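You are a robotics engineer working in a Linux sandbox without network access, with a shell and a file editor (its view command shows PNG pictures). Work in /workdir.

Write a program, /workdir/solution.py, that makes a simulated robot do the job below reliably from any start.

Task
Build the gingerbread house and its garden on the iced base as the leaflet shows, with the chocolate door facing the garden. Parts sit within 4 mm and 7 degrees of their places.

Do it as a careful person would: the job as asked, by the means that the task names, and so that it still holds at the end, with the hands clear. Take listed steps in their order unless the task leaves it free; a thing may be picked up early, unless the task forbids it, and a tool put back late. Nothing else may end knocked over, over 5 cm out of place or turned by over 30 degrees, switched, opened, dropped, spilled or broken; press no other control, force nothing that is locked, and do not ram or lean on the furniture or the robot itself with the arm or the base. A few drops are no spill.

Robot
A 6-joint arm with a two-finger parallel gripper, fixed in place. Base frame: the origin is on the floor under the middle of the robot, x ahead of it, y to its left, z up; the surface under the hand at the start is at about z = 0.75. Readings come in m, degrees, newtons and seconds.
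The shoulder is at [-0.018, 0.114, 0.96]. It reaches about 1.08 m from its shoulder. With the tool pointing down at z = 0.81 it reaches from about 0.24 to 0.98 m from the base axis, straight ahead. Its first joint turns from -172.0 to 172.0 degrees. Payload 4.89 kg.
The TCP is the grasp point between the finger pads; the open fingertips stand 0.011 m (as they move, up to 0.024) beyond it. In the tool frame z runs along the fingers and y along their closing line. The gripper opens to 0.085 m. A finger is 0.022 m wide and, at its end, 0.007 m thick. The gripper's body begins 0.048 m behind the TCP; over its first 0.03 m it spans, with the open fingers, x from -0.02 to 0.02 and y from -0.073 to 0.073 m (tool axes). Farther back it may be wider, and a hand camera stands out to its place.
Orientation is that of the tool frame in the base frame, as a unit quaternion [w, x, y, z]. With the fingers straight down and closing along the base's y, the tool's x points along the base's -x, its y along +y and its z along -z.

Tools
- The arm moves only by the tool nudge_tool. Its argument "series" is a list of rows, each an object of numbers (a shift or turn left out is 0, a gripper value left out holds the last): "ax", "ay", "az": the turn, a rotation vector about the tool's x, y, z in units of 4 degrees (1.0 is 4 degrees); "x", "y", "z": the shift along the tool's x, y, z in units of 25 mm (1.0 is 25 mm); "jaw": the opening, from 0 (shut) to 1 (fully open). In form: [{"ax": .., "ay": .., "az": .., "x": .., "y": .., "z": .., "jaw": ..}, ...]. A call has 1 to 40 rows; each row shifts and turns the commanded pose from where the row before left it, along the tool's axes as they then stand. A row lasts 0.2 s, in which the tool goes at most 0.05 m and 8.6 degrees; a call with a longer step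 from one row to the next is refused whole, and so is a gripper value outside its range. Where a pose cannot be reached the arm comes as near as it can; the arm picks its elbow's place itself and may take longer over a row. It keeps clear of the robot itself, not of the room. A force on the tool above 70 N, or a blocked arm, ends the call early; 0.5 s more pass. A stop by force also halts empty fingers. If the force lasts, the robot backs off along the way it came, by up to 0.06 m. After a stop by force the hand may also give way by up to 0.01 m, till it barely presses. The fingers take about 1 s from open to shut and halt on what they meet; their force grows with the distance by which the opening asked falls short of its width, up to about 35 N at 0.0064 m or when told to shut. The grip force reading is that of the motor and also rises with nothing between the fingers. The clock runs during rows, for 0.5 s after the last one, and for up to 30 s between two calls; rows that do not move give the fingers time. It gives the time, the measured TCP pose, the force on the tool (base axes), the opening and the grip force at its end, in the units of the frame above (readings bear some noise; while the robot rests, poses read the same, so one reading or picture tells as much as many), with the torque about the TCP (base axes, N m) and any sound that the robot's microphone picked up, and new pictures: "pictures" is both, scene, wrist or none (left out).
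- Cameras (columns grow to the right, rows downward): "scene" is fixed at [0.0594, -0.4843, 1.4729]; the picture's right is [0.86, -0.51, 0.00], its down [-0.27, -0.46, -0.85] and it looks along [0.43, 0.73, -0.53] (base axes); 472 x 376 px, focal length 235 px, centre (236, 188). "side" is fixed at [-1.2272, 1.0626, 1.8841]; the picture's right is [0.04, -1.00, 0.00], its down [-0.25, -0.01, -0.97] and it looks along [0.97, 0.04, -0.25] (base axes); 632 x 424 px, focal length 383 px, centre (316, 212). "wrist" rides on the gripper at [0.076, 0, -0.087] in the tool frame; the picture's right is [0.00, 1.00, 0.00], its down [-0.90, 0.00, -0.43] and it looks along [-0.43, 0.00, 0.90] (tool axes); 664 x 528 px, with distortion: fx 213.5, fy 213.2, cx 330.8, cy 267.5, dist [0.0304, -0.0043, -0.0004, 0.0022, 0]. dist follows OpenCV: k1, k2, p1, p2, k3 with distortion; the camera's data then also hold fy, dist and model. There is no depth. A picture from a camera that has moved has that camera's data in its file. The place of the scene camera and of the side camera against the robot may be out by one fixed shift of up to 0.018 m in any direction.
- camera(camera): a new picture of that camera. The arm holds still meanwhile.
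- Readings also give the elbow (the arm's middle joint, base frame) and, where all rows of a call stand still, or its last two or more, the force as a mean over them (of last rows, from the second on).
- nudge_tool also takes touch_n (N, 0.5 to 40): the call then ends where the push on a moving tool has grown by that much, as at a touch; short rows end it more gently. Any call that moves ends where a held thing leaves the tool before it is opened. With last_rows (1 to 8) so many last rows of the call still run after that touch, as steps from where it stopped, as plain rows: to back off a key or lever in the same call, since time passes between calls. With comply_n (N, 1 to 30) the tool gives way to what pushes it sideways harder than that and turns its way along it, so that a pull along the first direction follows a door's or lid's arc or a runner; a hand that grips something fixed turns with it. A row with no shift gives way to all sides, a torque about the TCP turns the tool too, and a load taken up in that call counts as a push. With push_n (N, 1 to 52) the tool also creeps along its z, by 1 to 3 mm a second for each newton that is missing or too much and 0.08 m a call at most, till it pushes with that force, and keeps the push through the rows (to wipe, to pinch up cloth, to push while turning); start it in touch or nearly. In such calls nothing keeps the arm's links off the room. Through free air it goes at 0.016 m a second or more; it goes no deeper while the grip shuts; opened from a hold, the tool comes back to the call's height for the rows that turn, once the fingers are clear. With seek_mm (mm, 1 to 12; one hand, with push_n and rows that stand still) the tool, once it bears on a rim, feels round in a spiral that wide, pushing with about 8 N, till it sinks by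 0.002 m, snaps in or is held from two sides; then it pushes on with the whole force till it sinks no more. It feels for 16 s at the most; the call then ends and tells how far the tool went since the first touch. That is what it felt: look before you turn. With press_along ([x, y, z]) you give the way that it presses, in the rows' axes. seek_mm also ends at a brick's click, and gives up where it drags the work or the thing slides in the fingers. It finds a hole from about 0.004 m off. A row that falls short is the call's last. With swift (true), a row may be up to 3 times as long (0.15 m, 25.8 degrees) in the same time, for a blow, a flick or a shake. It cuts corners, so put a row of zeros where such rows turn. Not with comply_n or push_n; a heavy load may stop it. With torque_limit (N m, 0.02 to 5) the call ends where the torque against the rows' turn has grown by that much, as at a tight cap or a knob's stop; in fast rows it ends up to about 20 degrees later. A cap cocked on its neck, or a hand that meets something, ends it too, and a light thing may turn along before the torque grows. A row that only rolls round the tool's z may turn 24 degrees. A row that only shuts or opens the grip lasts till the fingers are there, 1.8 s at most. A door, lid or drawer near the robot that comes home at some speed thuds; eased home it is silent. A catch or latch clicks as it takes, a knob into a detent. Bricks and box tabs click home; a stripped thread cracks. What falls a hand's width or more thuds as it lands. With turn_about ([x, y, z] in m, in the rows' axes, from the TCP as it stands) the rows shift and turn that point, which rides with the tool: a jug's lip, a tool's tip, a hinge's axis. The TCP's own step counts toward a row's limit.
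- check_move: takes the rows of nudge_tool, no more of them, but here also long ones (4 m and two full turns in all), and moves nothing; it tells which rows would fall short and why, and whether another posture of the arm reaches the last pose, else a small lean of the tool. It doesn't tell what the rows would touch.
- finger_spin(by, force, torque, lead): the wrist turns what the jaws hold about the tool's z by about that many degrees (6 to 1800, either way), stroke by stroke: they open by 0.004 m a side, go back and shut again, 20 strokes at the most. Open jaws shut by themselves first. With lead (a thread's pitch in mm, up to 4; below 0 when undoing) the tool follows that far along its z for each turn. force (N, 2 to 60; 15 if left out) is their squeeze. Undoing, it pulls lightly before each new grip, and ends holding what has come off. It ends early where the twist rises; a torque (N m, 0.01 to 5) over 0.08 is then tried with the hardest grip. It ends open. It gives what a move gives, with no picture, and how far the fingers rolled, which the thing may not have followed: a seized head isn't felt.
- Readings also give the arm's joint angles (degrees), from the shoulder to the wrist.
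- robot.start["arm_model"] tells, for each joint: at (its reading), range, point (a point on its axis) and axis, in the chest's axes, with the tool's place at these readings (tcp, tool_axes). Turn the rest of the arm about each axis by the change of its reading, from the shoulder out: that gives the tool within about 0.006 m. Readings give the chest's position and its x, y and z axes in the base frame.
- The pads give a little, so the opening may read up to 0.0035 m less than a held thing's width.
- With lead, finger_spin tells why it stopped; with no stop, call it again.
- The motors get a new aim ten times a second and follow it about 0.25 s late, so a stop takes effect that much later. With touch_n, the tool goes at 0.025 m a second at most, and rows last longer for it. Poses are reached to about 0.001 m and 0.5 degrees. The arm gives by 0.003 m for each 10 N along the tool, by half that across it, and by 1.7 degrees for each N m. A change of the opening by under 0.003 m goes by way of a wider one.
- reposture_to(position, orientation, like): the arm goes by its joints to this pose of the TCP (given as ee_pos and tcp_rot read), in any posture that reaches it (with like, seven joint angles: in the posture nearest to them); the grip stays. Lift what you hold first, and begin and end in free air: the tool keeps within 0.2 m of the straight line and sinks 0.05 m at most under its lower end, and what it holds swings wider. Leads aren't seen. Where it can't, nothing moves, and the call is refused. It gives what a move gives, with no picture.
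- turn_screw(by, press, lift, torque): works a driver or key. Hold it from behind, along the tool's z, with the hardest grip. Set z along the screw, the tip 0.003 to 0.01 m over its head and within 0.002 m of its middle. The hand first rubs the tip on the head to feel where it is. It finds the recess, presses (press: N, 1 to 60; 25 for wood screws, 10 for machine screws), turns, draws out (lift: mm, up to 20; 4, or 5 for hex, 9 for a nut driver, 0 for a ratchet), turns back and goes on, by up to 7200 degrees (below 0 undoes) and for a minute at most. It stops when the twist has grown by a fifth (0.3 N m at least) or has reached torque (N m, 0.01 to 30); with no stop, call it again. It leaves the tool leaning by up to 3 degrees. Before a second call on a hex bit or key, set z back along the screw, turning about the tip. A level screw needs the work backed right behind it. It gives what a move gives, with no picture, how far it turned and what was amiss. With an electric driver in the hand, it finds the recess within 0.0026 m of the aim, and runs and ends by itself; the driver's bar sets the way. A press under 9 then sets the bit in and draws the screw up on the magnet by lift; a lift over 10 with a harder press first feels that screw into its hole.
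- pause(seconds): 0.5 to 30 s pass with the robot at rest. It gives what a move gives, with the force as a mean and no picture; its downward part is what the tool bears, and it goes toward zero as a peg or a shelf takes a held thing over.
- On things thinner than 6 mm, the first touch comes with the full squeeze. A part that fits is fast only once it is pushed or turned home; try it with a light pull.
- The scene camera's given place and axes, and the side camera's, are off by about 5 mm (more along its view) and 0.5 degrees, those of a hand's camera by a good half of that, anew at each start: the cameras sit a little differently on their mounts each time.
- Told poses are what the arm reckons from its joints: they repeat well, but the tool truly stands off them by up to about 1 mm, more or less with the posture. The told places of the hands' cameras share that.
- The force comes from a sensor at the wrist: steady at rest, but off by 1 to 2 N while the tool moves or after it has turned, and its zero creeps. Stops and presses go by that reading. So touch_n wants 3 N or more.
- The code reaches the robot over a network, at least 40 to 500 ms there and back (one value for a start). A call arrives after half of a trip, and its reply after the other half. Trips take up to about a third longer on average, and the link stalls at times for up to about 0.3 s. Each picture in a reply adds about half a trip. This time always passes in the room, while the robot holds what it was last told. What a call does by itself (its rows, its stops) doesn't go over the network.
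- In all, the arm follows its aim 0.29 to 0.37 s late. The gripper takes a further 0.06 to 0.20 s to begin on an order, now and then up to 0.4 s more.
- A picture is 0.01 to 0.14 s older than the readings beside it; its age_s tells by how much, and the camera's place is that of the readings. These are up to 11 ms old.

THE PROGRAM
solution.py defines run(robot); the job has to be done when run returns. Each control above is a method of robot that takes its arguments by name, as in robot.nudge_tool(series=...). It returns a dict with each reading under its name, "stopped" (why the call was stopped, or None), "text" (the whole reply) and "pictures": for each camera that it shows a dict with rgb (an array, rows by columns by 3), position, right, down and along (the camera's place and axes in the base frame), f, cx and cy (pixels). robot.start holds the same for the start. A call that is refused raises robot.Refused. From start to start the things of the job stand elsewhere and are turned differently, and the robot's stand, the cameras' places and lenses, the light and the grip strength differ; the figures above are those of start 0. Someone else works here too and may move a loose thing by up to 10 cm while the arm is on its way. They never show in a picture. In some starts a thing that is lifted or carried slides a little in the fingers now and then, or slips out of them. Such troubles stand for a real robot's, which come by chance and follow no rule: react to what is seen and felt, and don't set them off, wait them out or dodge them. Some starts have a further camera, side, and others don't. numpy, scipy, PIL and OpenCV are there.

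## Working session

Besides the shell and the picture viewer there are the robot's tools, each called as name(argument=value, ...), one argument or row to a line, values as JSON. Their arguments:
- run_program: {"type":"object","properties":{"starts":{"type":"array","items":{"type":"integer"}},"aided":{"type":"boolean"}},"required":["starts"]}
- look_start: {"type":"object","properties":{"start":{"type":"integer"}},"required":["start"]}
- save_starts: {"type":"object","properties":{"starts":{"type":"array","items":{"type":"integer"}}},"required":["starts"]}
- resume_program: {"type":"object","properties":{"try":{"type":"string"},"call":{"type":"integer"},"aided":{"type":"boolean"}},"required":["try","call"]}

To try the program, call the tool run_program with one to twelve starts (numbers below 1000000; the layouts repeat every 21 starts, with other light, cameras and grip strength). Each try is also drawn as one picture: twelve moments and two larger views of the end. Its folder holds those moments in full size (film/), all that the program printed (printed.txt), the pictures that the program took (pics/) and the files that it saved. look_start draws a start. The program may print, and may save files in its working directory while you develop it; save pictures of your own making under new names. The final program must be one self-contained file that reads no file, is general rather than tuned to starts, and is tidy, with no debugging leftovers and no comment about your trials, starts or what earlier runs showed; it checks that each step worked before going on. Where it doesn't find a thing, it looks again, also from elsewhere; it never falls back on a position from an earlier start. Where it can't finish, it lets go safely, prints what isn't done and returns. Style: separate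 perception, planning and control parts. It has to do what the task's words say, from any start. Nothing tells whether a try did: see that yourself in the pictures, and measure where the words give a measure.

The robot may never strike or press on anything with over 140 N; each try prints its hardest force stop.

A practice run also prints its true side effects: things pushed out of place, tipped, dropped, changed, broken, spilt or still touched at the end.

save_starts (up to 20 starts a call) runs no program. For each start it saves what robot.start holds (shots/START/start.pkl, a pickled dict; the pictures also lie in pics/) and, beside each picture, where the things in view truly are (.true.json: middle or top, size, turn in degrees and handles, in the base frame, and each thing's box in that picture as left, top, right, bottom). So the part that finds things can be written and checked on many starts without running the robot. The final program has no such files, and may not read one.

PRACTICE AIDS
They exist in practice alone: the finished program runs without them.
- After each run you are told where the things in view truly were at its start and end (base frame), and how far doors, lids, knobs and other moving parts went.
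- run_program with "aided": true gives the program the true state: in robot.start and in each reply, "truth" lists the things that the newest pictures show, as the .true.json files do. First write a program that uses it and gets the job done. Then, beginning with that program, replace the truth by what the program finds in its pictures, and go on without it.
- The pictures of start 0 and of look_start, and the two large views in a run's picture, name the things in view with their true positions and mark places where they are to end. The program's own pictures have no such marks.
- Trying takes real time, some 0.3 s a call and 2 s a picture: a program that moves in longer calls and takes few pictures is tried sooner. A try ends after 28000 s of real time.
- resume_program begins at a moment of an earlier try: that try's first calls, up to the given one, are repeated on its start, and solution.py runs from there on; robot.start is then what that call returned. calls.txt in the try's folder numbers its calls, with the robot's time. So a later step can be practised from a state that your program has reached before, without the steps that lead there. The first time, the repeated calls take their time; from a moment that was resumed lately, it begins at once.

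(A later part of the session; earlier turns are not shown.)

```bash
cd /workdir && wc -l src/* && cat src/10_geometry.py src/20_kit.py
```

```text
  239 src/10_geometry.py
  245 src/20_kit.py
  270 src/30_perception.py
  303 src/35_parts.py
  277 src/40_planning.py
   96 src/50_control.py
  354 src/60_job.py
   43 src/90_debug.py
 1827 total
"""Builds the gingerbread house and its garden on the iced base.

Parts: geometry, kit model, perception, planning, control, job.
Poses are 4x4 matrices, lengths are metres and angles degrees.  The kit frame has its origin in the
middle of the iced top, z up, and the garden on its -y side.
"""
from copy import copy
from dataclasses import dataclass, field, replace
from functools import cached_property, lru_cache
from itertools import pairwise, product

import cv2
import numpy as np
from scipy.ndimage import binary_fill_holes, gaussian_filter1d, maximum_filter1d
from scipy.optimize import least_squares
from scipy.spatial.transform import Rotation

MM = 0.001


# ======================================================================================== geometry

def shift(x=0.0, y=0.0, z=0.0):
    T = np.eye(4)
    T[:3, 3] = x, y, z
    return T


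def turn(x=0.0, y=0.0, z=0.0):
    """The pose that turns by this rotation vector."""
    T = np.eye(4)
    T[:3, :3] = cv2.Rodrigues(np.radians([x, y, z]))[0]
    return T


def step(v):
    """The pose for six numbers: a shift in millimetres and a rotation vector."""
    return shift(*np.multiply(v[:3], MM)) @ turn(*v[3:])


def steps(rows):
    """The poses for many such rows at once."""
    poses = np.tile(np.eye(4), (len(rows), 1, 1))
    poses[:, :3, :3] = Rotation.from_rotvec(rows[:, 3:], degrees=True).as_matrix()
    poses[:, :3, 3] = rows[:, :3] * MM
    return poses


def rotvec(T):
    return Rotation.from_matrix(T[:3, :3]).as_rotvec(degrees=True)


def inv(T):
    return np.linalg.inv(T)


def apply(T, points):
    """The points as one pose, or each of a stack of poses, places them."""
    return np.asarray(points) @ T[..., :3, :3].swapaxes(-1, -2) + (T[:3, 3] if T.ndim == 2 else T[:, None, :3, 3])


def unit(v):
    return v / (np.linalg.norm(v, axis=-1, keepdims=True) + 1e-12)


def wrap(angle, around=0.0):
    return (angle - around + 180.0) % 360.0 - 180.0 + around


def bearing(v):
    return float(np.degrees(np.arctan2(v[1], v[0])))


def swing(a, b):
    """The shortest turn that takes direction a to direction b."""
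    axis = np.cross(a, b) + [1e-9, 0, 0]
    return turn(*axis / np.linalg.norm(axis) * angle_between(a, b))


def angle_between(a, b):
    return float(np.degrees(np.arctan2(np.linalg.norm(np.cross(a, b)), np.dot(a, b))))


def apart(a, b):
    """How far two poses are from each other: distance and angle."""
    return np.linalg.norm(a[:3, 3] - b[:3, 3]), np.linalg.norm(rotvec(inv(a) @ b))


def cross2(a, b):
    return a[..., 0] * b[..., 1] - a[..., 1] * b[..., 0]


def grid(*axes):
    """Every combination of the values, one to a row."""
    return np.stack(np.meshgrid(*axes, indexing="ij"), -1).reshape(-1, len(axes))


def between(a, b, count):
    return a + (b - a) * np.arange(1, count + 1)[:, None] / (count + 1)


class Prism:
    """An outline (x, z) drawn out from y = near to y = far, all in millimetres, set at `frame`."""

    def __init__(self, outline, near, far, frame=np.eye(4)):
        corners = np.array(outline, float) * MM
        if cross2(corners, np.roll(corners, -1, 0)).sum() < 0:
            corners = corners[::-1]
        self.corners, self.sides = corners, np.roll(corners, -1, 0) - corners
        self.near, self.far = near * MM, far * MM
        self.frame, self.into = frame, inv(frame)
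        self.vertices = self.lift(corners, [self.near, self.far])

    def lift(self, flat, depths):
        return apply(self.frame, np.vstack([np.insert(flat, 1, y, axis=1) for y in depths]))

    def covers(self, q):
        """Whether the points (x, z) lie within the outline."""
        a, d = self.corners - q[:, None], self.sides
        straddles = (a[..., 1] > 0) != (a[..., 1] + d[:, 1] > 0)
        return (straddles & (cross2(a, d) * d[:, 1] > 0)).sum(1) % 2 == 1

    def blocks(self, points, eye):
        """Whether the prism lies between each point and the eye."""
        p = apply(self.into, points)
        d = apply(self.into, eye) - p
        t = (np.array([self.near, self.far]) - p[:, 1:2]) / (d[:, 1:2] + 1e-12)
        t0, t1 = np.maximum(t.min(1), 0), np.minimum(t.max(1), 1)
        start, way = (p + t0[:, None] * d)[:, ::2], ((t1 - t0)[:, None] * d)[:, None, ::2]
        a = self.corners - start[:, None]
        det = cross2(way, self.sides) + 1e-18
        s, u = cross2(a, self.sides) / det, cross2(a, way) / det
        return (t1 > t0) & (((s > 0) & (s < 1) & (u >= 0) & (u < 1)).any(1) | self.covers(start))

    def skin(self, spacing=3 * MM):
        """Points all over the surface."""
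        cover = lambda a, b: np.linspace(a, b, int(np.linalg.norm(b - a) / spacing) + 2)
        rim = np.vstack([cover(a, a + side) for a, side in zip(self.corners, self.sides)])
        face = grid(*map(cover, self.corners.min(0), self.corners.max(0)))
        return np.vstack([self.lift(rim, cover(self.near, self.far)),
                          self.lift(face[self.covers(face)], [self.near, self.far])])

    def patches(self, spacing):
        """Patches that cover the surface: their middles, and their normals times their areas."""
        spread = lambda a, b: np.linspace(a, b, 2 * int(np.linalg.norm(b - a) / spacing) + 3)[1::2]
        face = grid(*map(spread, self.corners.min(0), self.corners.max(0)))
        face, area = face[self.covers(face)], cross2(self.corners, self.sides).sum() / 2
        pieces = [(self.lift(face, [y]), [0, side * area, 0]) for y, side in ((self.near, -1), (self.far, 1))]
        pieces += [(self.lift(spread(a, a + (x, z)), spread(self.near, self.far)), np.multiply([z, 0, -x], self.far - self.near))
                   for a, (x, z) in zip(self.corners, self.sides)]
        return np.array([(point, self.frame[:3, :3] @ normal / len(points)) for points, normal in pieces for point in points])

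    @cached_property
    def edges(self):
        """Samples on the edges: points, directions, and the normals of the two faces that meet there."""
        n = len(self.corners)
        normals = np.insert(unit(self.sides[:, ::-1] * [1, -1]), 1, 0, axis=1) @ self.frame[:3, :3].T
        near, far, axis = self.vertices[:n], self.vertices[n:], self.frame[:3, 1]
        rows = []
        for i in range(n):
            for a, b, other, least in ((near[i], near[(i + 1) % n], -axis, 1), (far[i], far[(i + 1) % n], axis, 1),
                                       (near[i], far[i], normals[i - 1], 4)):
                count = max(least, int(np.linalg.norm(b - a) / (3 * MM)))
                rows += [(point, unit(b - a), normals[i], other) for point in between(a, b, count)]
        return np.array(rows).transpose(1, 0, 2)

    def contours(self, eye, grazing):
        """The edge samples that face the eye: points, directions, outward normals, and which are on the rim."""
        points, along, first, second = self.edges
        a, b = ((unit(eye - points) * normal).sum(1) for normal in (first, second))
        rim = (a > 0) != (b > 0)
        keep = rim | ((np.minimum(a, b) > grazing) & ((first * second).sum(1) < 0.85))
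        return points[keep], along[keep], unit(first + second)[keep], rim[keep]


class Ball:
    """A ball around the origin, with the methods of a prism."""

    def __init__(self, diameter):
        self.radius = diameter / 2 * MM
        self.vertices = self.skin(self.radius / 2)

    def blocks(self, points, eye):
        way = unit(eye - points)
        t = -(points * way).sum(1)
        return (t > 0) & (np.linalg.norm(points + t[:, None] * way, axis=1) < self.radius)

    def skin(self, spacing=3 * MM):
        count = int(4 * np.pi * (self.radius / spacing) ** 2)
        z, angle = np.linspace(-1, 1, count), np.arange(count) * np.pi * (3 - np.sqrt(5))
        return self.radius * np.c_[np.sqrt(1 - z * z) * np.cos(angle), np.sqrt(1 - z * z) * np.sin(angle), z]

    def contours(self, eye, grazing):
        sine, facing = self.radius / np.linalg.norm(eye), swing([0, 0, 1], unit(eye))
        out = apply(facing, np.insert(np.array(ring(0, 0, 2, 48)) * np.sqrt(1 - sine ** 2), 2, sine, axis=1))
        return self.radius * out, unit(np.cross(eye, out)), out, np.ones(len(out), bool)


class Shape:
    """A rigid thing made of prisms and balls; the `rough` ones are too inexact to give contours."""

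    def __init__(self, *exact, rough=()):
        self.exact, self.solids = exact, [*exact, *rough]

    @cached_property
    def skin(self):
        return np.vstack([solid.skin() for solid in self.solids])

    @cached_property
    def middle(self):
        return shift(*(self.skin.min(0) + self.skin.max(0)) / 2)

    @cached_property
    def size(self):
        return np.ptp(self.skin, axis=0).max()

    def contours(self, eye, grazing=0.2):
        return [np.concatenate(column) for column in zip(*(solid.contours(eye, grazing) for solid in self.exact))]


LYING = np.eye(4)[[0, 2, 1, 3]]      # frame of a prism with outline (x, y), drawn along z
SIDEWAYS = np.eye(4)[[1, 0, 2, 3]]   # frame of a prism with outline (y, z), drawn along x


def mirrored(half):
    return list(half) + [(-x, z) for x, z in reversed(half) if x]


def oblong(x, y, width, length):
    return [(x + i * width / 2, y + j * length / 2) for i, j in ((-1, -1), (1, -1), (1, 1), (-1, 1))]


def ring(x, y, diameter, count=24):
    angles = np.arange(count) * 2 * np.pi / count
    return [(x + diameter / 2 * np.cos(a), y + diameter / 2 * np.sin(a)) for a in angles]


def block(x, y, width, length, bottom, top):
    return Prism(oblong(x, y, width, length), bottom, top, LYING)


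# ======================================================================================== the hand

FULL_OPENING = 0.085
CAMERA_BODY = Shape(Prism([(37, -145), (37, -120), (62, -92), (91, -78), (106, -112)], -18, 18))
WRIST_JOINT, WRIST_LENGTH = Ball(130).skin(8 * MM), 0.242
DOWN = turn(y=180)


def hand(x, y, z, heading, lean=0.0):
    """A tool pose.  The camera looks toward `heading`; `lean` swings the fingers that way."""
    return shift(x, y, z) @ turn(z=heading) @ turn(y=-lean) @ DOWN


def heading_of(tool):
    return bearing(-(inv(swing([0, 0, -1], tool[:3, 2])) @ tool)[:3, 0])


def withdrawn(tool, distance):
    """The tool pose from which the fingers come to a grip, and to which they leave it."""
    return shift(z=distance) @ tool if abs(tool[2, 1]) < 0.1 else tool @ shift(z=-distance)


def fingertip(opening):
    """How far the fingertips stand beyond the TCP."""
    return np.sqrt(0.0575 ** 2 - (opening / 2 - 0.0057) ** 2) - 0.033


@lru_cache(None)
def gripper(opening):
    """The gripper's shape in the tool frame."""
    h, t = opening / 2 / MM, fingertip(opening) / MM
    knuckle = np.interp(opening, [0, 0.04, 0.085], [55, 61, 62]), np.interp(opening, [0, 0.085], [-63, -87])
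    finger = [(h, t), (h + 8, t), (h + 14, t - 22), (h + 15, t - 37), (h, t - 37)]
    joint = [(h, t - 37), (h + 20, t - 37), (h + 32, t - 47), (knuckle[0] + 7, knuckle[1] + 3),
             (knuckle[0] + 5, knuckle[1] - 7), (20, -90), (7, -78), (h, t - 50)]
    link = [(h + 1, t - 40), (h + 14, t - 40), (20, -78), (7, -78)]
    prisms = [Prism(ring(0, 0, 78, 12), -190, -66, LYING), block(0, 0, 38, 36, -66, -50),
              block(-48, 0, 21, 44, -135, -85)]
    for side in (-1, 1):
        for outline, half in ((finger, 11), (joint, 14), (link, 19.5)):
            prisms.append(Prism([(side * y, z) for y, z in outline], -half, half, SIDEWAYS))
    return Shape(*prisms)


@dataclass(frozen=True)
class Pinch:
    """How the fingers close on a part.  Lengths are in millimetres."""
    width: float         # of the part there
    asked: float         # the opening to ask for; less could crush the part
    snug: float          # the widest opening at which it is held well
    firm: float = 0.0    # the least grip force, in newtons, with which it is

    def opening(self, play):
        return round(min((self.width + play) * MM, FULL_OPENING), 4)


@dataclass(eq=False)
class Grip:
    """A way to hold a part."""
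    tool: np.ndarray     # in the part's frame
    pinch: Pinch
    cost: float
    final: bool          # whether the part can be set into its place with it


def grip_at(frame, pinch, heading, lean=0, aside=0, depth=0, cost=0.0, final=False):
    """The grip from the frame's +z side whose fingertips end `depth` millimetres past its origin."""
    reach = shift(aside * MM, 0, depth * MM - fingertip(pinch.width * MM))
    return Grip(frame @ hand(0, 0, 0, heading, lean) @ reach, pinch, cost, final)


# ======================================================================================= kit model

BASE_HEIGHT = 0.776                      # of the iced top over the floor, roughly
BOARD, TABLE = -18 * MM, -26 * MM        # in the kit frame
ROOM_WALL = 0.44                         # its x in the kit frame
PITCH = 38.0                             # of the roof
BALL_RADIUS, STICK = 12 * MM, 50 * MM    # of a cake pop; the stick is counted from the ball's middle

BASE = Shape(block(0, 0, 240, 250, -18, 0))
BASE_SLOTS = [oblong(side * x, y, width, length) for side in (-1, 1)
              for x, y, width, length in ((43, 40, 9.1, 126.6), (86, -50, 21.6, 9.1), (62, -103, 61.6, 9.1))]
BASE_HOLES = [ring(side * 36, -58, 6.8, 8) for side in (-1, 1)]
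BASE_PATH = [ring(0, -28 - 24 * k, 15.9, 16) for k in range(4)]
RACKS = -180, -225, -275, -325, 180, 225, 275, 320
SOCKETS = np.array([(220, -50, -16), (280, -50, -16), (-36, -58, -12), (36, -58, -12)]) * MM
FIXTURES = Shape(block(250, -50, 100, 28, -18, -4),
                 *[block(x, y, 8, 6, -18, -4) for x in (205, 295) for y in (-139, -121)],
                 *[block(x + side * 7, 55, 5, 50, -18, -7) for x in RACKS for side in (-1, 1)])
LEAFLET = Shape(Prism([(158, -26), (250, 245), (420, 245), (420, -26)], -300, 300, SIDEWAYS))

UPRIGHT, POP_LYING = np.eye(4), turn(y=-79.6)
FLAT, ON_END = [turn(x=90), turn(x=-90)], [turn(y=90), turn(y=-90)]


@dataclass(eq=False)
class Kind:
    """A kind of part.  Lengths are in millimetres."""
    name: str
    shape: Shape
    tint: tuple          # its shares of red and green under white light
    grips: list
    stances: list        # how it can rest on a level surface
    lead_in: float       # the way that it goes into its place
    foot: tuple          # a point that has to meet its place exactly, and so has its mirror image
    leeway: float = 0.6  # by how much the foot may miss and yet go in
    stray: tuple = (4, 2, 0.5, 0.3, 0.3, 1.5)    # how it may be off where it stands: shifts and turns in its own axes
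    slide: tuple = (4, 0.05, 4, 0.05, 5, 0.05)   # how it may move in the fingers, in the tool's axes

    @property
    def feet(self):
        return np.multiply(self.foot, [[1, 1, 1], [-1, -1, 1]]) * MM


def on_slope(down, up):
    """The point of a gable that is `down` its slope from the apex and `up` off that slope."""
    c, s = np.cos(np.radians(PITCH)), np.sin(np.radians(PITCH))
    return down * c + up * s, 101 - down * s + up * c


def plate(name, half_outline, tint, faces, tips, edges, stances=(), **more):
    """A flat biscuit.  It is set into its place by its faces, with the fingertips at one of the heights `tips`, the
    lower the better.  Fallen over, it is taken by its `edges`, each given as a point (x, z), the closing line's angle to z there, and the pinch."""
    shape = Shape(Prism(mirrored(half_outline), -4, 4))
    grips = [grip_at(shift(z=tip * MM), faces, heading, cost=(tip - tips[0]) / 2.5, final=True)
             for tip, heading in grid(tips, (0, 180))]
    for way, depth, heading in grid(np.arange(0, 360, 22.5), (30, 20), (0, 180)):
        frame = shape.middle @ turn(y=way)
        points = apply(inv(frame), shape.skin)
        rim = points[np.abs(points[:, 0]) < 11 * MM, 2].max() / MM
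        grips.append(grip_at(frame, faces, heading, depth=depth - rim, cost=7 - depth / 5))
    for rank, ((x, z), way, pinch) in enumerate(edges):
        for face, side, lean, bite, heading in grid((0, 180), (1, -1)[:1 + bool(x)], (-48, -38, 0, 38, 48), (6.3, 4.8, 3.3), (0, 180)):
            if bite > 4 or not lean:
                frame = turn(z=face) @ shift(side * x * MM, 0, z * MM) @ turn(y=side * way) @ turn(x=90) @ shift(z=(4 - bite) * MM)
                grips.append(grip_at(frame, pinch, heading, lean, -11 * np.sign(lean), cost=1 + rank + 4 * (6.3 - bite)))
    return Kind(name, shape, tint, grips, [UPRIGHT, *stances, *FLAT], **more)


def pop_grips(pinch):
    """Grips on the ball.  A lying pop has to be taken aslant from behind, so that it can be stood up."""
    lying = inv(POP_LYING)
    return [*[grip_at(lying, pinch, 180 + off, lean, 4, 7.5, abs(off) / 14 + abs(lean + 42) / 10, True)
              for off, lean in grid((-24, -12, 0, 12, 24), (-36, -44, -52))],
            *[grip_at(lying, pinch, heading + off, 0, aside, 9, abs(off) / 12 + abs(aside) / 2)
              for heading, off, aside in grid((0, 180), range(-45, 46, 15), (-6, 0, 6))
              if np.tan(np.radians(abs(off))) * (13 + (aside if heading else -aside)) < 9.5],     # clear of the stick
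            *[grip_at(UPRIGHT, pinch, heading, 0, 0, 9, final=True) for heading in range(0, 360, 30)]]


GINGER = 0.51, 0.305
STURDY, FRAIL = Pinch(8, 4.5, 8.3, 4), Pinch(8, 7.3, 8.3, 1.6)
WALL = plate("wall", [(61, 0), (62.5, 1.5), (62.5, 73), (49.8, 73), (47.7, 70.5), (47.7, 38), (38.3, 38), (38.3, 70.5), (36.6, 73)],
             GINGER, STURDY, (33, 40, 46, 50, 55), [((x, 36.5), 0, Pinch(73, 66.5, 73, 2.5)) for x in (24, 0, 56)], ON_END,
             lead_in=12, foot=(61, 0, 0))
GABLE = plate("gable", [(36, 0), (38.3, 3), (38.3, 28), (47.7, 28), (47.7, 3), (50, 0), (62.5, 0), (62.5, 52.2),
                        on_slope(53.6, 0), on_slope(53.6, 8), on_slope(52.3, 11.7), on_slope(42.5, 11.7), on_slope(40.4, 8),
                        on_slope(40.4, 0), (0, 101)],
              GINGER, STURDY, (59, 67, 75), [(on_slope(47, 7.5), 90 + PITCH, Pinch(13.3, 9.5, 13.6, 5))], lead_in=62, foot=(43, 0, 0))
TREE = plate("tree", [(10, 0), (10, 19), (26, 19), (12.3, 41), (19.5, 41), (6.3, 61), (12.7, 61), (0, 82)],
             (0.25, 0.475), FRAIL, (55,),
             [((0, z), 90, Pinch(width, width - 3, width, 1.6)) for z, width in ((41, 39), (61, 25.4), (19, 52))],
             lead_in=12, foot=(10, 0, 0))
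FENCE = plate("fence", [(28.5, 0), (30, 1.5), (30, 38.5), (24, 45), (18, 38.5), (18, 28), (14, 28), (14, 38.5), (8, 45),
                        (2, 38.5), (2, 28)],
              (0.445, 0.355), FRAIL, (17, 25),
              [((0, 27), 90, Pinch(60, 56.5, 60, 1.6)), ((0, 14), 90, Pinch(60, 56.5, 60, 1.6)),
               *[((x, 22.5), 0, Pinch(45, 42, 45, 1.6)) for x in (0, 16)]], lead_in=12, foot=(29, 0, 0))
PLATES = WALL, GABLE, TREE, FENCE
ROOF = Kind("roof panel", Shape(block(0, 0, 92, 136, 0, 8), rough=[Prism(ring(0, 0, 22, 12), 8, 28, LYING)]), GINGER,
            [grip_at(shift(z=11 * MM), Pinch(22, 19, 22.6, 3), heading, final=heading % 180 == 90)
             for heading in range(0, 360, 45)],
            [UPRIGHT], lead_in=11, foot=(0, 43, 0), stray=(4, 4, 0.7, 0.3, 0.3, 3), slide=(3, 0.5, 3, 2, 5, 5))
CANDY = Kind("candy stick", Shape(Prism(ring(0, 0, 12), -65, 65)), (0.6, 0.19),
             [grip_at(shift(y=along * MM), Pinch(12, 10.1, 12.3, 1.5), heading, depth=2.5, cost=abs(along) / 8,
                      final=abs(along) <= 30) for along, heading in grid((0, -15, 15, -30, 30, -55, 55), (90, 270))],
             [UPRIGHT], lead_in=4, foot=(0, 20, -6), stray=(4, 4, 0.7, 0.3, 0.01, 3), slide=(6, 0.2, 3, 0.01, 5, 0.5))
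POP = Kind("cake pop", Shape(Ball(24), Prism(ring(0, 0, 6, 16), -50, -11, LYING)), (0.42, 0.26),
           pop_grips(Pinch(23.2, 21.8, 22.4)), [POP_LYING], lead_in=12, foot=(0, 0, -50),
           stray=(1.5, 1.5, 0.6, 2, 2, 0.01), leeway=3)
BALL = replace(POP, shape=Shape(POP.shape.solids[0]))


def stands(pose):
    return angle_between(pose[:3, 2], [0, 0, 1]) < 3


def ready(kind, pose):
    """Whether a part rests so that, once gripped, it is known well enough to go straight to its place."""
    if kind is POP:
        return abs(pose[2, 2] - POP_LYING[2, 2]) < 1e-4 or pose[2, 2] > 0.97
    return kind not in PLATES or stands(pose)


def settled(kind, pose):
    """A pose as seen, evened out by what is known of how such a part rests."""
    if kind is POP:
        socket = min(SOCKETS, key=lambda socket: np.linalg.norm(pose[:3, 3] - socket))
        if np.linalg.norm(pose[:3, 3] - socket - [0, 0, STICK]) < 10 * MM:
            return shift(*socket) @ swing([0, 0, 1], pose[:3, 3] - socket) @ shift(z=STICK)
        pose = pose @ turn(z=bearing(pose[2]))
    if kind is CANDY:
        pose = pose @ turn(y=bearing(pose[2, [2, 0]]))
    middle = shift(*(pose @ kind.shape.middle)[:3, 3])
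    for stance in kind.stances:
        up = pose[:3, :3] @ stance[2, :3]
        even = middle @ swing(up, [0, 0, 1]) @ inv(middle) @ pose
        gap = min(apply(even, kind.shape.skin)[:, 2].min() - np.array([TABLE, BOARD, 0]), key=abs)
        if angle_between(up, [0, 0, 1]) < 4 and abs(gap) < 1.5 * MM:
            return shift(z=-gap) @ even
    return pose


@dataclass(eq=False)
class Part:
    """A part, where it is thought to be, and the poses on the base in which it would sit right."""
    kind: Kind
    pose: np.ndarray
    seats: list
    missing: bool = False        # then its pose only tells where to look first
    seated: bool = False
    misses: int = 0              # of its place
    failed: list = field(default_factory=list)   # the grips that did not hold it


def leaflet():
    """The parts in the order of building.  Their first poses only tell where to look for them."""
    def at(x, y, z, yaw=0):
        return shift(x * MM, y * MM, z * MM) @ turn(z=yaw)

    def spun(seat, count=2):
        return [seat @ turn(z=360 * k / count) for k in range(count)]

    racks, sides = iter(at(x, 55, -18, 90) for x in RACKS), (1, -1)
    eave, height = on_slope(47, 0)
    return [*[Part(WALL, next(racks), spun(at(43 * side, 40, -12, 90))) for side in sides],
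            Part(GABLE, next(racks), [at(0, -3, 0)]), Part(GABLE, next(racks), spun(at(0, 83, 0))),
            *[Part(ROOF, at(x, -110, -18), spun(at(eave * side, 40, height) @ turn(y=PITCH * side)))
              for x, side in zip((-195, -320), sides)],
            Part(CANDY, at(250, -130, -6, 90), spun(at(0, 40, 109.5))),
            *[Part(TREE, next(racks), spun(at(-86 * side, -50, -12))) for side in sides],
            *[Part(POP, at(200, -100, 0), spun(at(-36 * side, -58, 38), 24), missing=True) for side in sides],
            *[Part(FENCE, next(racks), spun(at(-62 * side, -103, -12))) for side in sides]]
```

```bash
cd /workdir && cat src/50_control.py
```

```text
# ========================================================================================= control

class Arm:
    """Moves the tool through poses in the kit frame and keeps the newest readings."""

    def __init__(self, robot):
        self.robot, self.reply, self.rig = robot, robot.start, Rig()
        self.kinematics = Kinematics(robot.start)
        self.commanded = reading_pose(robot.start)
        self.lost = False                # whether a held thing was reported to have left the fingers

    @property
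    def pose(self):
        return inv(self.rig.kit) @ reading_pose(self.reply)

    @property
    def opening(self):
        return self.reply["width"]

    def shot(self):
        if "wrist" not in (self.reply.get("pictures") or {}):
            self.reply = {**self.reply, **self.robot.camera(camera="wrist")}
        return Shot(self.reply, self.rig)

    def nudge(self, rows, **options):
        self.reply = self.robot.nudge_tool(series=rows, **options)
        self.lost |= "left the tool" in (self.reply["stopped"] or "")
        if self.reply["stopped"]:
            self.commanded = reading_pose(self.reply)
        return not self.reply["stopped"]

    def move(self, *poses, stride=0.04, swivel=7.0, opening=None, look=False, **options):
        """Goes through the poses, at most `stride` and `swivel` to a row; tells whether nothing stopped it."""
        path = [self.commanded]
        for pose in poses:
            path += self.kinematics.glide(path[-1], self.rig.kit @ pose, stride, swivel)
        steps = [inv(a) @ b for a, b in pairwise(path + path[-1:] * 2)]
        rows = [dict(zip(("x", "y", "z", "ax", "ay", "az"), map(float, np.r_[d[:3, 3] / 0.025, rotvec(d) / 4])))
                for d in steps]
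        if opening is not None:
            rows[0]["jaw"] = float(opening / FULL_OPENING)
        for first in range(0, len(rows), 40):
            if look and first + 40 >= len(rows):
                options["pictures"] = "wrist"
            if not self.nudge(rows[first:first + 40], **options):
                return False
        reached = reading_pose(self.reply)
        if apart(path[0], path[-1])[0] > 10 * MM:
            path[-1] = path[-1] @ turn(*rotvec(inv(path[-1]) @ reached) / 3)
        self.commanded = shift(*reached[:3, 3] - path[-1][:3, 3]) @ path[-1]
        return apart(path[-1], reached)[0] < 6 * MM

    def align(self, pose, points, way):
        """Comes to the pose along `way` again and again, till the points (tool frame) stand a hair from their aims.

        The arm moves in steps of about a millimetre, so each coming ends a little differently."""
        aim = pose
        for count in range(14):
            self.move(shift(*-2 * MM * way) @ aim, aim)
            errors = apply(self.pose, points) - apply(pose, points)
            if np.linalg.norm(np.cross(errors, way), axis=1).max() < (0.33 + 0.025 * count) * MM:
                break
            aim = shift(*self.pose[:3, 3] - pose[:3, 3] - errors.mean(0)) @ pose
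        note("   align", count, errors.mean(0) * 1000, np.linalg.norm(np.cross(errors, way), axis=1).max() * 1000)

    def advance(self, offset, **options):
        """Shifts the tool from where it is."""
        return self.move(shift(*offset) @ inv(self.rig.kit) @ self.commanded, **options)

    def grip(self, *openings):
        self.nudge([{"jaw": float(opening / FULL_OPENING)} for opening in openings])

    def holds(self, pinch, force):
        """Whether the fingers are on the part with this force; a close call is settled by more readings."""
        readings = [self.reply["gripper_force"]]
        while force and abs(np.mean(readings) - force) < 0.5 and len(readings) < 4:
            readings.append(self.robot.pause(seconds=0.5)["gripper_force"])
        return self.opening <= pinch.snug * MM and np.mean(readings) >= force

    def squeeze(self, pinch):
        """Closes on a part till it is held well; tells whether it is.

        The fingers end up to a millimetre off what is asked.  Asking for less could crush a frail part, so
        they open a little and close again instead."""
        for count in range(12):
            self.grip(*[pinch.opening(4 + count * 2.3 % 3)] * (count > 0), pinch.asked * MM)
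            if "crash" in self.reply["text"]:
                raise Hopeless("it broke")
            if self.opening < (pinch.width - 2.5) * MM and self.reply["gripper_force"] < pinch.firm / 2:
                break
            if self.holds(pinch, pinch.firm * min(1, 1.4 - count / 15)):
                self.lost = False
                return True
        return False
```

```bash
cd /workdir && cat src/60_job.py
```

```text
# ============================================================================================= job

SWEEP = [(0.2, -0.11), (0.17, 0.08), (0.02, -0.15), (-0.22, -0.11), (-0.22, 0.08), (0.32, -0.13), (0, 0.1), (-0.36, -0.05)]


@dataclass
class Hold:
    """The part in the hand.  Its `pose` stays the one that it was taken from."""
    part: Part
    plan: Plan
    held: np.ndarray     # its pose in the tool frame
    tracing: Tracing

    @property
    def square(self):
        """Whether it is a plate that is held by its faces."""
        return self.part.kind in PLATES and abs(self.plan.grip.tool[1, 1]) > 0.9

    @property
    def loose(self):
        """Whether it has moved too far in the fingers to be set into its place."""
        slide = shift(z=-12 * MM) @ self.held @ self.plan.grip.tool @ shift(z=12 * MM)
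        distance, angle = apart(slide, np.eye(4))
        return distance > 8.5 * MM or angle > 8 or self.square and (abs(slide[0, 3]) > 3 * MM or angle > 1.5)


class Job:
    def __init__(self, robot):
        self.arm, self.parts = Arm(robot), leaflet()
        self.base, self.hold, self.door_found = np.eye(4), None, False

    def things(self, *but):
        but = [*but, self.hold and self.hold.part]
        return [(BASE, self.base), (FIXTURES, np.eye(4)),
                *[(part.kind.shape, part.pose) for part in self.parts if not part.missing and part not in but]]

    def planner(self, *but):
        return Planner(self.arm.kinematics, self.arm.rig.kit, self.things(*but))

    def travel(self, goal, opening):
        """Takes the empty hand past everything to the goal, and a picture there."""
        arm = self.arm
        route = self.planner().route(arm.pose, goal, round(max(arm.opening, opening), 3))
        if not arm.move(*route, stride=0.045, opening=opening, look=True):
            raise Trouble("the arm was stopped on its way")
        return arm.shot()

    def route_for(self, pose, clearance):
        arm, hold = self.arm, self.hold
        load = apply(hold.held, hold.part.kind.shape.skin)
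        return self.planner().route(arm.pose, pose @ inv(hold.held), round(arm.opening, 3), load, clearance)

    def carry(self, pose):
        """Takes the held part to this pose: low, slowly, and with a look at it every few centimetres."""
        hold, clearance = self.hold, 4.5 * MM
        for _ in range(6):
            held = hold.held
            for leg in legs(self.route_for(pose, clearance), 0.04 if hold.square else 0.1):
                arrived = self.arm.move(*leg, stride=0.012, touch_n=5, look=True)
                self.feel()
                if not arrived or hold.held is not held:
                    break
            else:
                return
            clearance += 3 * MM * (hold.held is held)
        raise Trouble("it could not be carried there")

    def look(self, view):
        return self.travel(self.planner().viewpoint(view), 0.04)

    # ------------------------------------------------------------------------------------- finding

    def find_base(self):
        """Finds the iced base and calibrates the camera on it."""
        arm = self.arm
        sweep = [hand(*apply(turn(z=way), [reach, 0, BASE_HEIGHT + 0.3]), way, 15)
                 for reach in (0.48, 0.38) for way in (25, -15, 60)]
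        for view in [None, *sweep]:
            if view is not None:
                arm.move(inv(arm.rig.kit) @ view, look=True)
            base, score = spot_base(arm.shot())
            note("spot", score)
            if score < 0.65:
                continue
            arm.rig.kit = arm.rig.kit @ base
            arm.move(raised(hand(0, 0.02, 0, 90, -15), arm.pose[2, 3]), hand(0, 0.02, 0.2, 90, -15), look=True)
            base, score = spot_base(arm.shot())
            note("spot", score)
            if score < 0.75:
                continue
            arm.rig.kit = arm.rig.kit @ base
            shots = []
            for close in (hand(0.05, -0.01, 0.11, 0, -10), hand(0, 0.04, 0.08, 90, -20), hand(0, -0.02, 0.12, 90, 20),
                          hand(-0.05, -0.01, 0.11, 180, -10)):
                arm.move(close, look=True)
                shots.append(arm.shot())
            rig, share = calibrate(shots, arm.rig)
            note("calibrate", six(rig.kit), six(inv(CAMERA_MOUNT) @ rig.mount), rig.gain, share)
            if share > 0.7:
                arm.rig = rig
                return
            arm.move(hand(0, 0, 0.3, 90))
        raise Hopeless("the iced base was not found")

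    def follow_base(self, shot):
        """The base's pose in this shot, if it shows.  Where it has been pushed, the parts on it have gone along."""
        load = [(self.hold.part.kind.shape, shot.tool @ self.hold.held)] if self.hold else []
        base, share = follow_base(shot, self.base, self.things()[1:] + load)
        note("   register", six(base), share)
        if share < 0.55:
            return None
        if np.dot(apart(base, self.base), [1, 2 * MM]) > 1.5 * MM:
            level = shift(*base[:2, 3]) @ turn(z=bearing(base[:3, 0]))
            for part in self.parts:
                if part.seated:
                    part.pose = level @ inv(self.base) @ part.pose
            self.base = level
        return base

    def search(self, part):
        """Looks for a missing part: first where it was last, then all over the board."""
        kind, rejected = part.kind, []
        height = max(0.09, kind.shape.size + 0.01)
        for x, y in [part.pose[:2, 3], *SWEEP] * 2:
            wide = self.look(hand(x, y + 0.02, max(height, 0.14), 90))
            for middle in spot_part(wide, kind, self.things()):
                if sum(np.linalg.norm(middle - place) < 0.02 for place in rejected) >= 2:
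                    continue
                views = [(-0.05, 0.04, -10), (0.05, 0.04, -10), (0, -0.05, 5)][:2 + (kind is not POP or bool(rejected))]
                shots = [self.look(hand(middle[0] + dx, middle[1] + dy, height, 90, lean)) for dx, dy, lean in views]
                pose, support = locate_part([wide, *shots], kind, middle, self.things())
                note("search", kind.name, middle * 1000, six(pose), support)
                if support > 0.6:
                    part.pose, part.missing = pose, False
                    self.door_found &= kind is not GABLE
                    return
                rejected.append(middle)
        raise Hopeless("it was not found")

    def find_door(self, front):
        """Makes `front`, the gable for the garden's side, the one with the door, and its -y face the door's."""
        gables = [part for part in self.parts if part.kind is GABLE and not part.missing and stands(part.pose)]
        for back in (0.0, 0.03):
            for half, gable in product((180, 0), gables):
                pose = gable.pose @ turn(z=half)
                along = min((0, 180), key=lambda way: abs(wrap(bearing(pose[:3, 0]) + way - 90)))
                view = pose @ shift(y=-0.07) @ turn(z=along) @ hand(-0.035 - back, 0, 0.135, 0, 35)
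                strength = door_strength(self.look(view), pose, self.things(gable))
                note("door", strength)
                if strength > 0.5:
                    gable.pose, front.pose = front.pose, pose
                    self.door_found = True
                    return
        raise Hopeless("its door was not found")

    # ------------------------------------------------------------------------------------ one part

    def approach(self, part):
        """Hovers over the part till it is seen right under the hand; gives the plan for taking it."""
        kind = part.kind
        for _ in range(4):
            plan = self.planner(part).take(part, [self.base @ seat for seat in part.seats])
            shot = self.travel(withdrawn(part.pose @ plan.grip.tool, 0.055), plan.opening)
            pose, support = confirm(shot, kind, part.pose, self.things(part))
            note("fit", kind.name, six(pose), six(inv(part.pose) @ pose), support, "grip", kind.grips.index(plan.grip), plan.opening, plan.cost, None if plan.rest is None else six(plan.rest))
            if support < 0.55:
                break
            (distance, angle), part.pose = apart(pose, part.pose), pose
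            if distance < 4 * MM and angle < 6:
                return plan
        part.missing = True
        raise Trouble("it is not where it was")

    def pick(self, part, plan):
        arm, kind, grasp = self.arm, part.kind, part.pose @ plan.grip.tool
        arm.move(withdrawn(grasp, 48 * MM))
        arm.move(grasp, stride=0.005, touch_n=4)
        if apart(arm.pose, grasp)[0] > 3 * MM or not arm.squeeze(plan.grip.pinch):
            part.failed.append(plan.grip)
            arm.grip(plan.opening)
            arm.move(withdrawn(grasp, 0.055), stride=0.012)
            raise Trouble("the fingers did not get hold of it")
        shot = arm.shot()
        off = inv(shot.tool) @ grasp
        held = step([off[0, 3] / MM, 0, off[2, 3] / MM, 0, rotvec(off)[1], 0]) @ inv(plan.grip.tool)
        self.hold = Hold(part, plan, held, Tracing(shot, kind, held))
        up = part.pose[:3, 2] if part.pose[2, 2] > 0.7 else np.array([0, 0, 1])
        arm.move(shift(*up * 14 * MM) @ grasp, stride=0.005, look=True)
        self.feel()

    def watch(self):
        """Follows the carried part where it has slid in the fingers; tells whether it is seen in them."""
        arm, hold = self.arm, self.hold
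        hold.held, support = hold.tracing.follow(arm.shot(), hold.held)
        arm.lost &= support < 0.6
        return support > 0.4 and not arm.lost

    def feel(self):
        if not self.watch() or self.hold.loose:
            raise Trouble("it has slipped in the fingers")

    def place(self, part):
        """Sets the carried part into its place, feeling about for it if it does not go in at once."""
        arm, hold, kind = self.arm, self.hold, part.kind
        seats = [self.base @ seat for seat in part.seats]
        seat = inv(self.base) @ self.planner().seat(seats, hold.held, hold.plan.grip.pinch.opening(7))
        self.carry(self.base @ seat @ shift(z=(kind.lead_in + 5) * MM))
        for _ in range(4):
            base = self.follow_base(arm.shot())
            if base is None:
                raise Trouble("the base is not where it was")
            above = base @ seat @ shift(*nudge(part.misses) * kind.leeway * MM, (kind.lead_in + 2.5) * MM)
            arm.align(above @ inv(hold.held), apply(hold.held, kind.feet), -above[:3, 2])
            if self.insert(base @ seat):
                return self.let_go(base @ seat)
            part.misses += 1
            arm.move(above @ shift(z=4 * MM) @ inv(hold.held), stride=0.01, look=True)
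            self.feel()
        raise Trouble("it does not go into its place")

    def insert(self, goal):
        """Lowers the carried part into its place, a short way at first; tells whether it went in or fell there."""
        arm, hold, kind = self.arm, self.hold, self.hold.part.kind
        start = kind.lead_in + 2.5
        for high, low in pairwise([start, start - 7, 0.3] if start > 9 else [start, 0.3]):
            arm.advance(goal[:3, 2] * (low - high) * MM, stride=0.0015 if high - low < 20 else 0.003, touch_n=5, look=True)
            seen = self.watch()
            if arm.lost:
                break
            errors = (apply(inv(goal) @ arm.pose @ hold.held, kind.feet) - kind.feet) / MM
            note("   seated", six(inv(goal) @ arm.pose @ hold.held), errors.ravel(), seen)
            if not seen or errors[:, 2].max() > low + 2.2 or np.abs(errors[:, :2]).max() > 2.5 + kind.leeway:
                return False
        return True

    def let_go(self, pose):
        """Opens the fingers on the carried part, which is at this pose, and leaves it."""
        hold, self.hold = self.hold, None
        hold.part.pose = pose
        self.arm.grip(hold.plan.grip.pinch.opening(7))
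        self.arm.move(withdrawn(self.arm.pose, 0.055), stride=0.012, look=True)

    def set_down(self, pose, beyond=MM):
        """Lowers the carried part gently from a little above this pose till it rests, and lets go."""
        arm, aim = self.arm, pose @ self.hold.plan.grip.tool
        arm.move(raised(aim, arm.pose[2, 3]), stride=0.005, touch_n=5)
        for _ in range(2):
            if arm.pose[2, 3] > aim[2, 3] + 2 * MM:
                arm.move(shift(z=-beyond) @ aim, stride=0.002, touch_n=3)
        self.let_go(pose)

    def free_hand(self):
        """Sets the carried part down safely, however it hangs in the fingers.  If it has gone, it counts as missing."""
        arm, hold, part, plan = self.arm, self.hold, self.hold.part, self.hold.plan
        hold.held = inv(plan.grip.tool)
        here = arm.pose @ hold.held
        try:
            if arm.lost:
                raise Trouble("it is gone")
            if np.dot(apart(raised(part.pose, here[2, 3]), here), [1, MM]) < 4 * MM:
                return self.set_down(part.pose)
            pose, beyond = (part.pose if plan.rest is None else plan.rest), MM
            if hold.square and plan.rest is None:
                pose, beyond = self.planner().landing(part.kind, here, plan.grip), 6 * MM
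            note("   landing", six(pose))
            if not arm.move(*self.route_for(shift(z=0.025) @ pose, 0.025), stride=0.012, touch_n=8):
                raise Trouble("it could not be carried there")
            self.set_down(pose, beyond)
        except Trouble as trouble:
            note("trouble again:", trouble)
            if not arm.lost:
                lowest = apply(arm.pose @ hold.held, part.kind.shape.skin)[:, 2].min()
                arm.advance([0, 0, BOARD - lowest], stride=0.003, touch_n=3)
            part.missing = True
            self.let_go(arm.pose @ hold.held)

    def sits(self, part):
        """Whether the part is thought to be in its place."""
        seats = [self.base @ seat for seat in part.seats]
        if part.kind is POP:
            return np.linalg.norm(seats[0][:3, 3] - part.pose[:3, 3]) < 8 * MM and part.pose[2, 3] < seats[0][2, 3] + 2 * MM
        middle = part.kind.shape.middle
        return any(distance < 3 * MM and angle < 5 for distance, angle in (apart(seat @ middle, part.pose @ middle) for seat in seats))

    def inspect(self, part, shot):
        """Looks at a part that has been let go in its place; it counts as missing if the shot does not show it there."""
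        kind = part.kind
        for scale in (1, 3):
            slack = scale * np.array([1.5, 1.5, 0.3, 0.01, 0.01, 0.01] if kind is POP else [0.7] * 6)
            pose, support = fit([shot], BALL if kind is POP else kind, part.pose, slack, self.things(part))
            note("   inspect", six(inv(part.pose) @ pose), support)
            if support > 0.6:
                part.pose = pose
                break
        part.seated = support > 0.6 and self.sits(part)
        part.missing = not part.seated

    def install(self, part):
        """Gets one part into its place, from wherever it is or comes to be."""
        for count in range(20):
            try:
                if count:
                    self.follow_base(self.look(hand(*self.base[:2, 3] + [0, -0.02], 0.19, 90, -10)))
                if part.missing:
                    self.search(part)
                if len(part.seats) == 1 and not self.door_found and stands(part.pose):
                    self.find_door(part)
                if self.sits(part):
                    part.seated = True
                    return
                plan = self.approach(part)
                self.pick(part, plan)
                if plan.rest is not None:
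                    self.carry(shift(z=0.008) @ plan.rest)
                    self.set_down(plan.rest)
                    continue
                self.place(part)
                self.inspect(part, self.arm.shot())
                if part.seated:
                    return
            except Trouble as trouble:
                note("trouble:", trouble)
                if self.hold:
                    self.free_hand()
        raise Hopeless("it would not go into its place")

    def build(self):
        self.find_base()
        for part in self.parts:
            if part.missing:
                self.search(part)
        for part in self.parts:
            note("=====", part.kind.name)
            self.install(part)

    def stand_clear(self):
        if self.hold:
            self.free_hand()
        self.arm.move(raised(self.arm.pose, 0.2), touch_n=8)


def run(robot):
    job = Job(robot)
    try:
        job.build()
    except (Trouble, Hopeless, robot.Refused) as trouble:
        note("TROUBLE", trouble)
        left = [part.kind.name for part in job.parts if not part.seated]
        print(f"Stopped because {trouble}.  Not in place: {', '.join(left)}.")
    else:
        print("The house and its garden are built.")
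    job.stand_clear()
```

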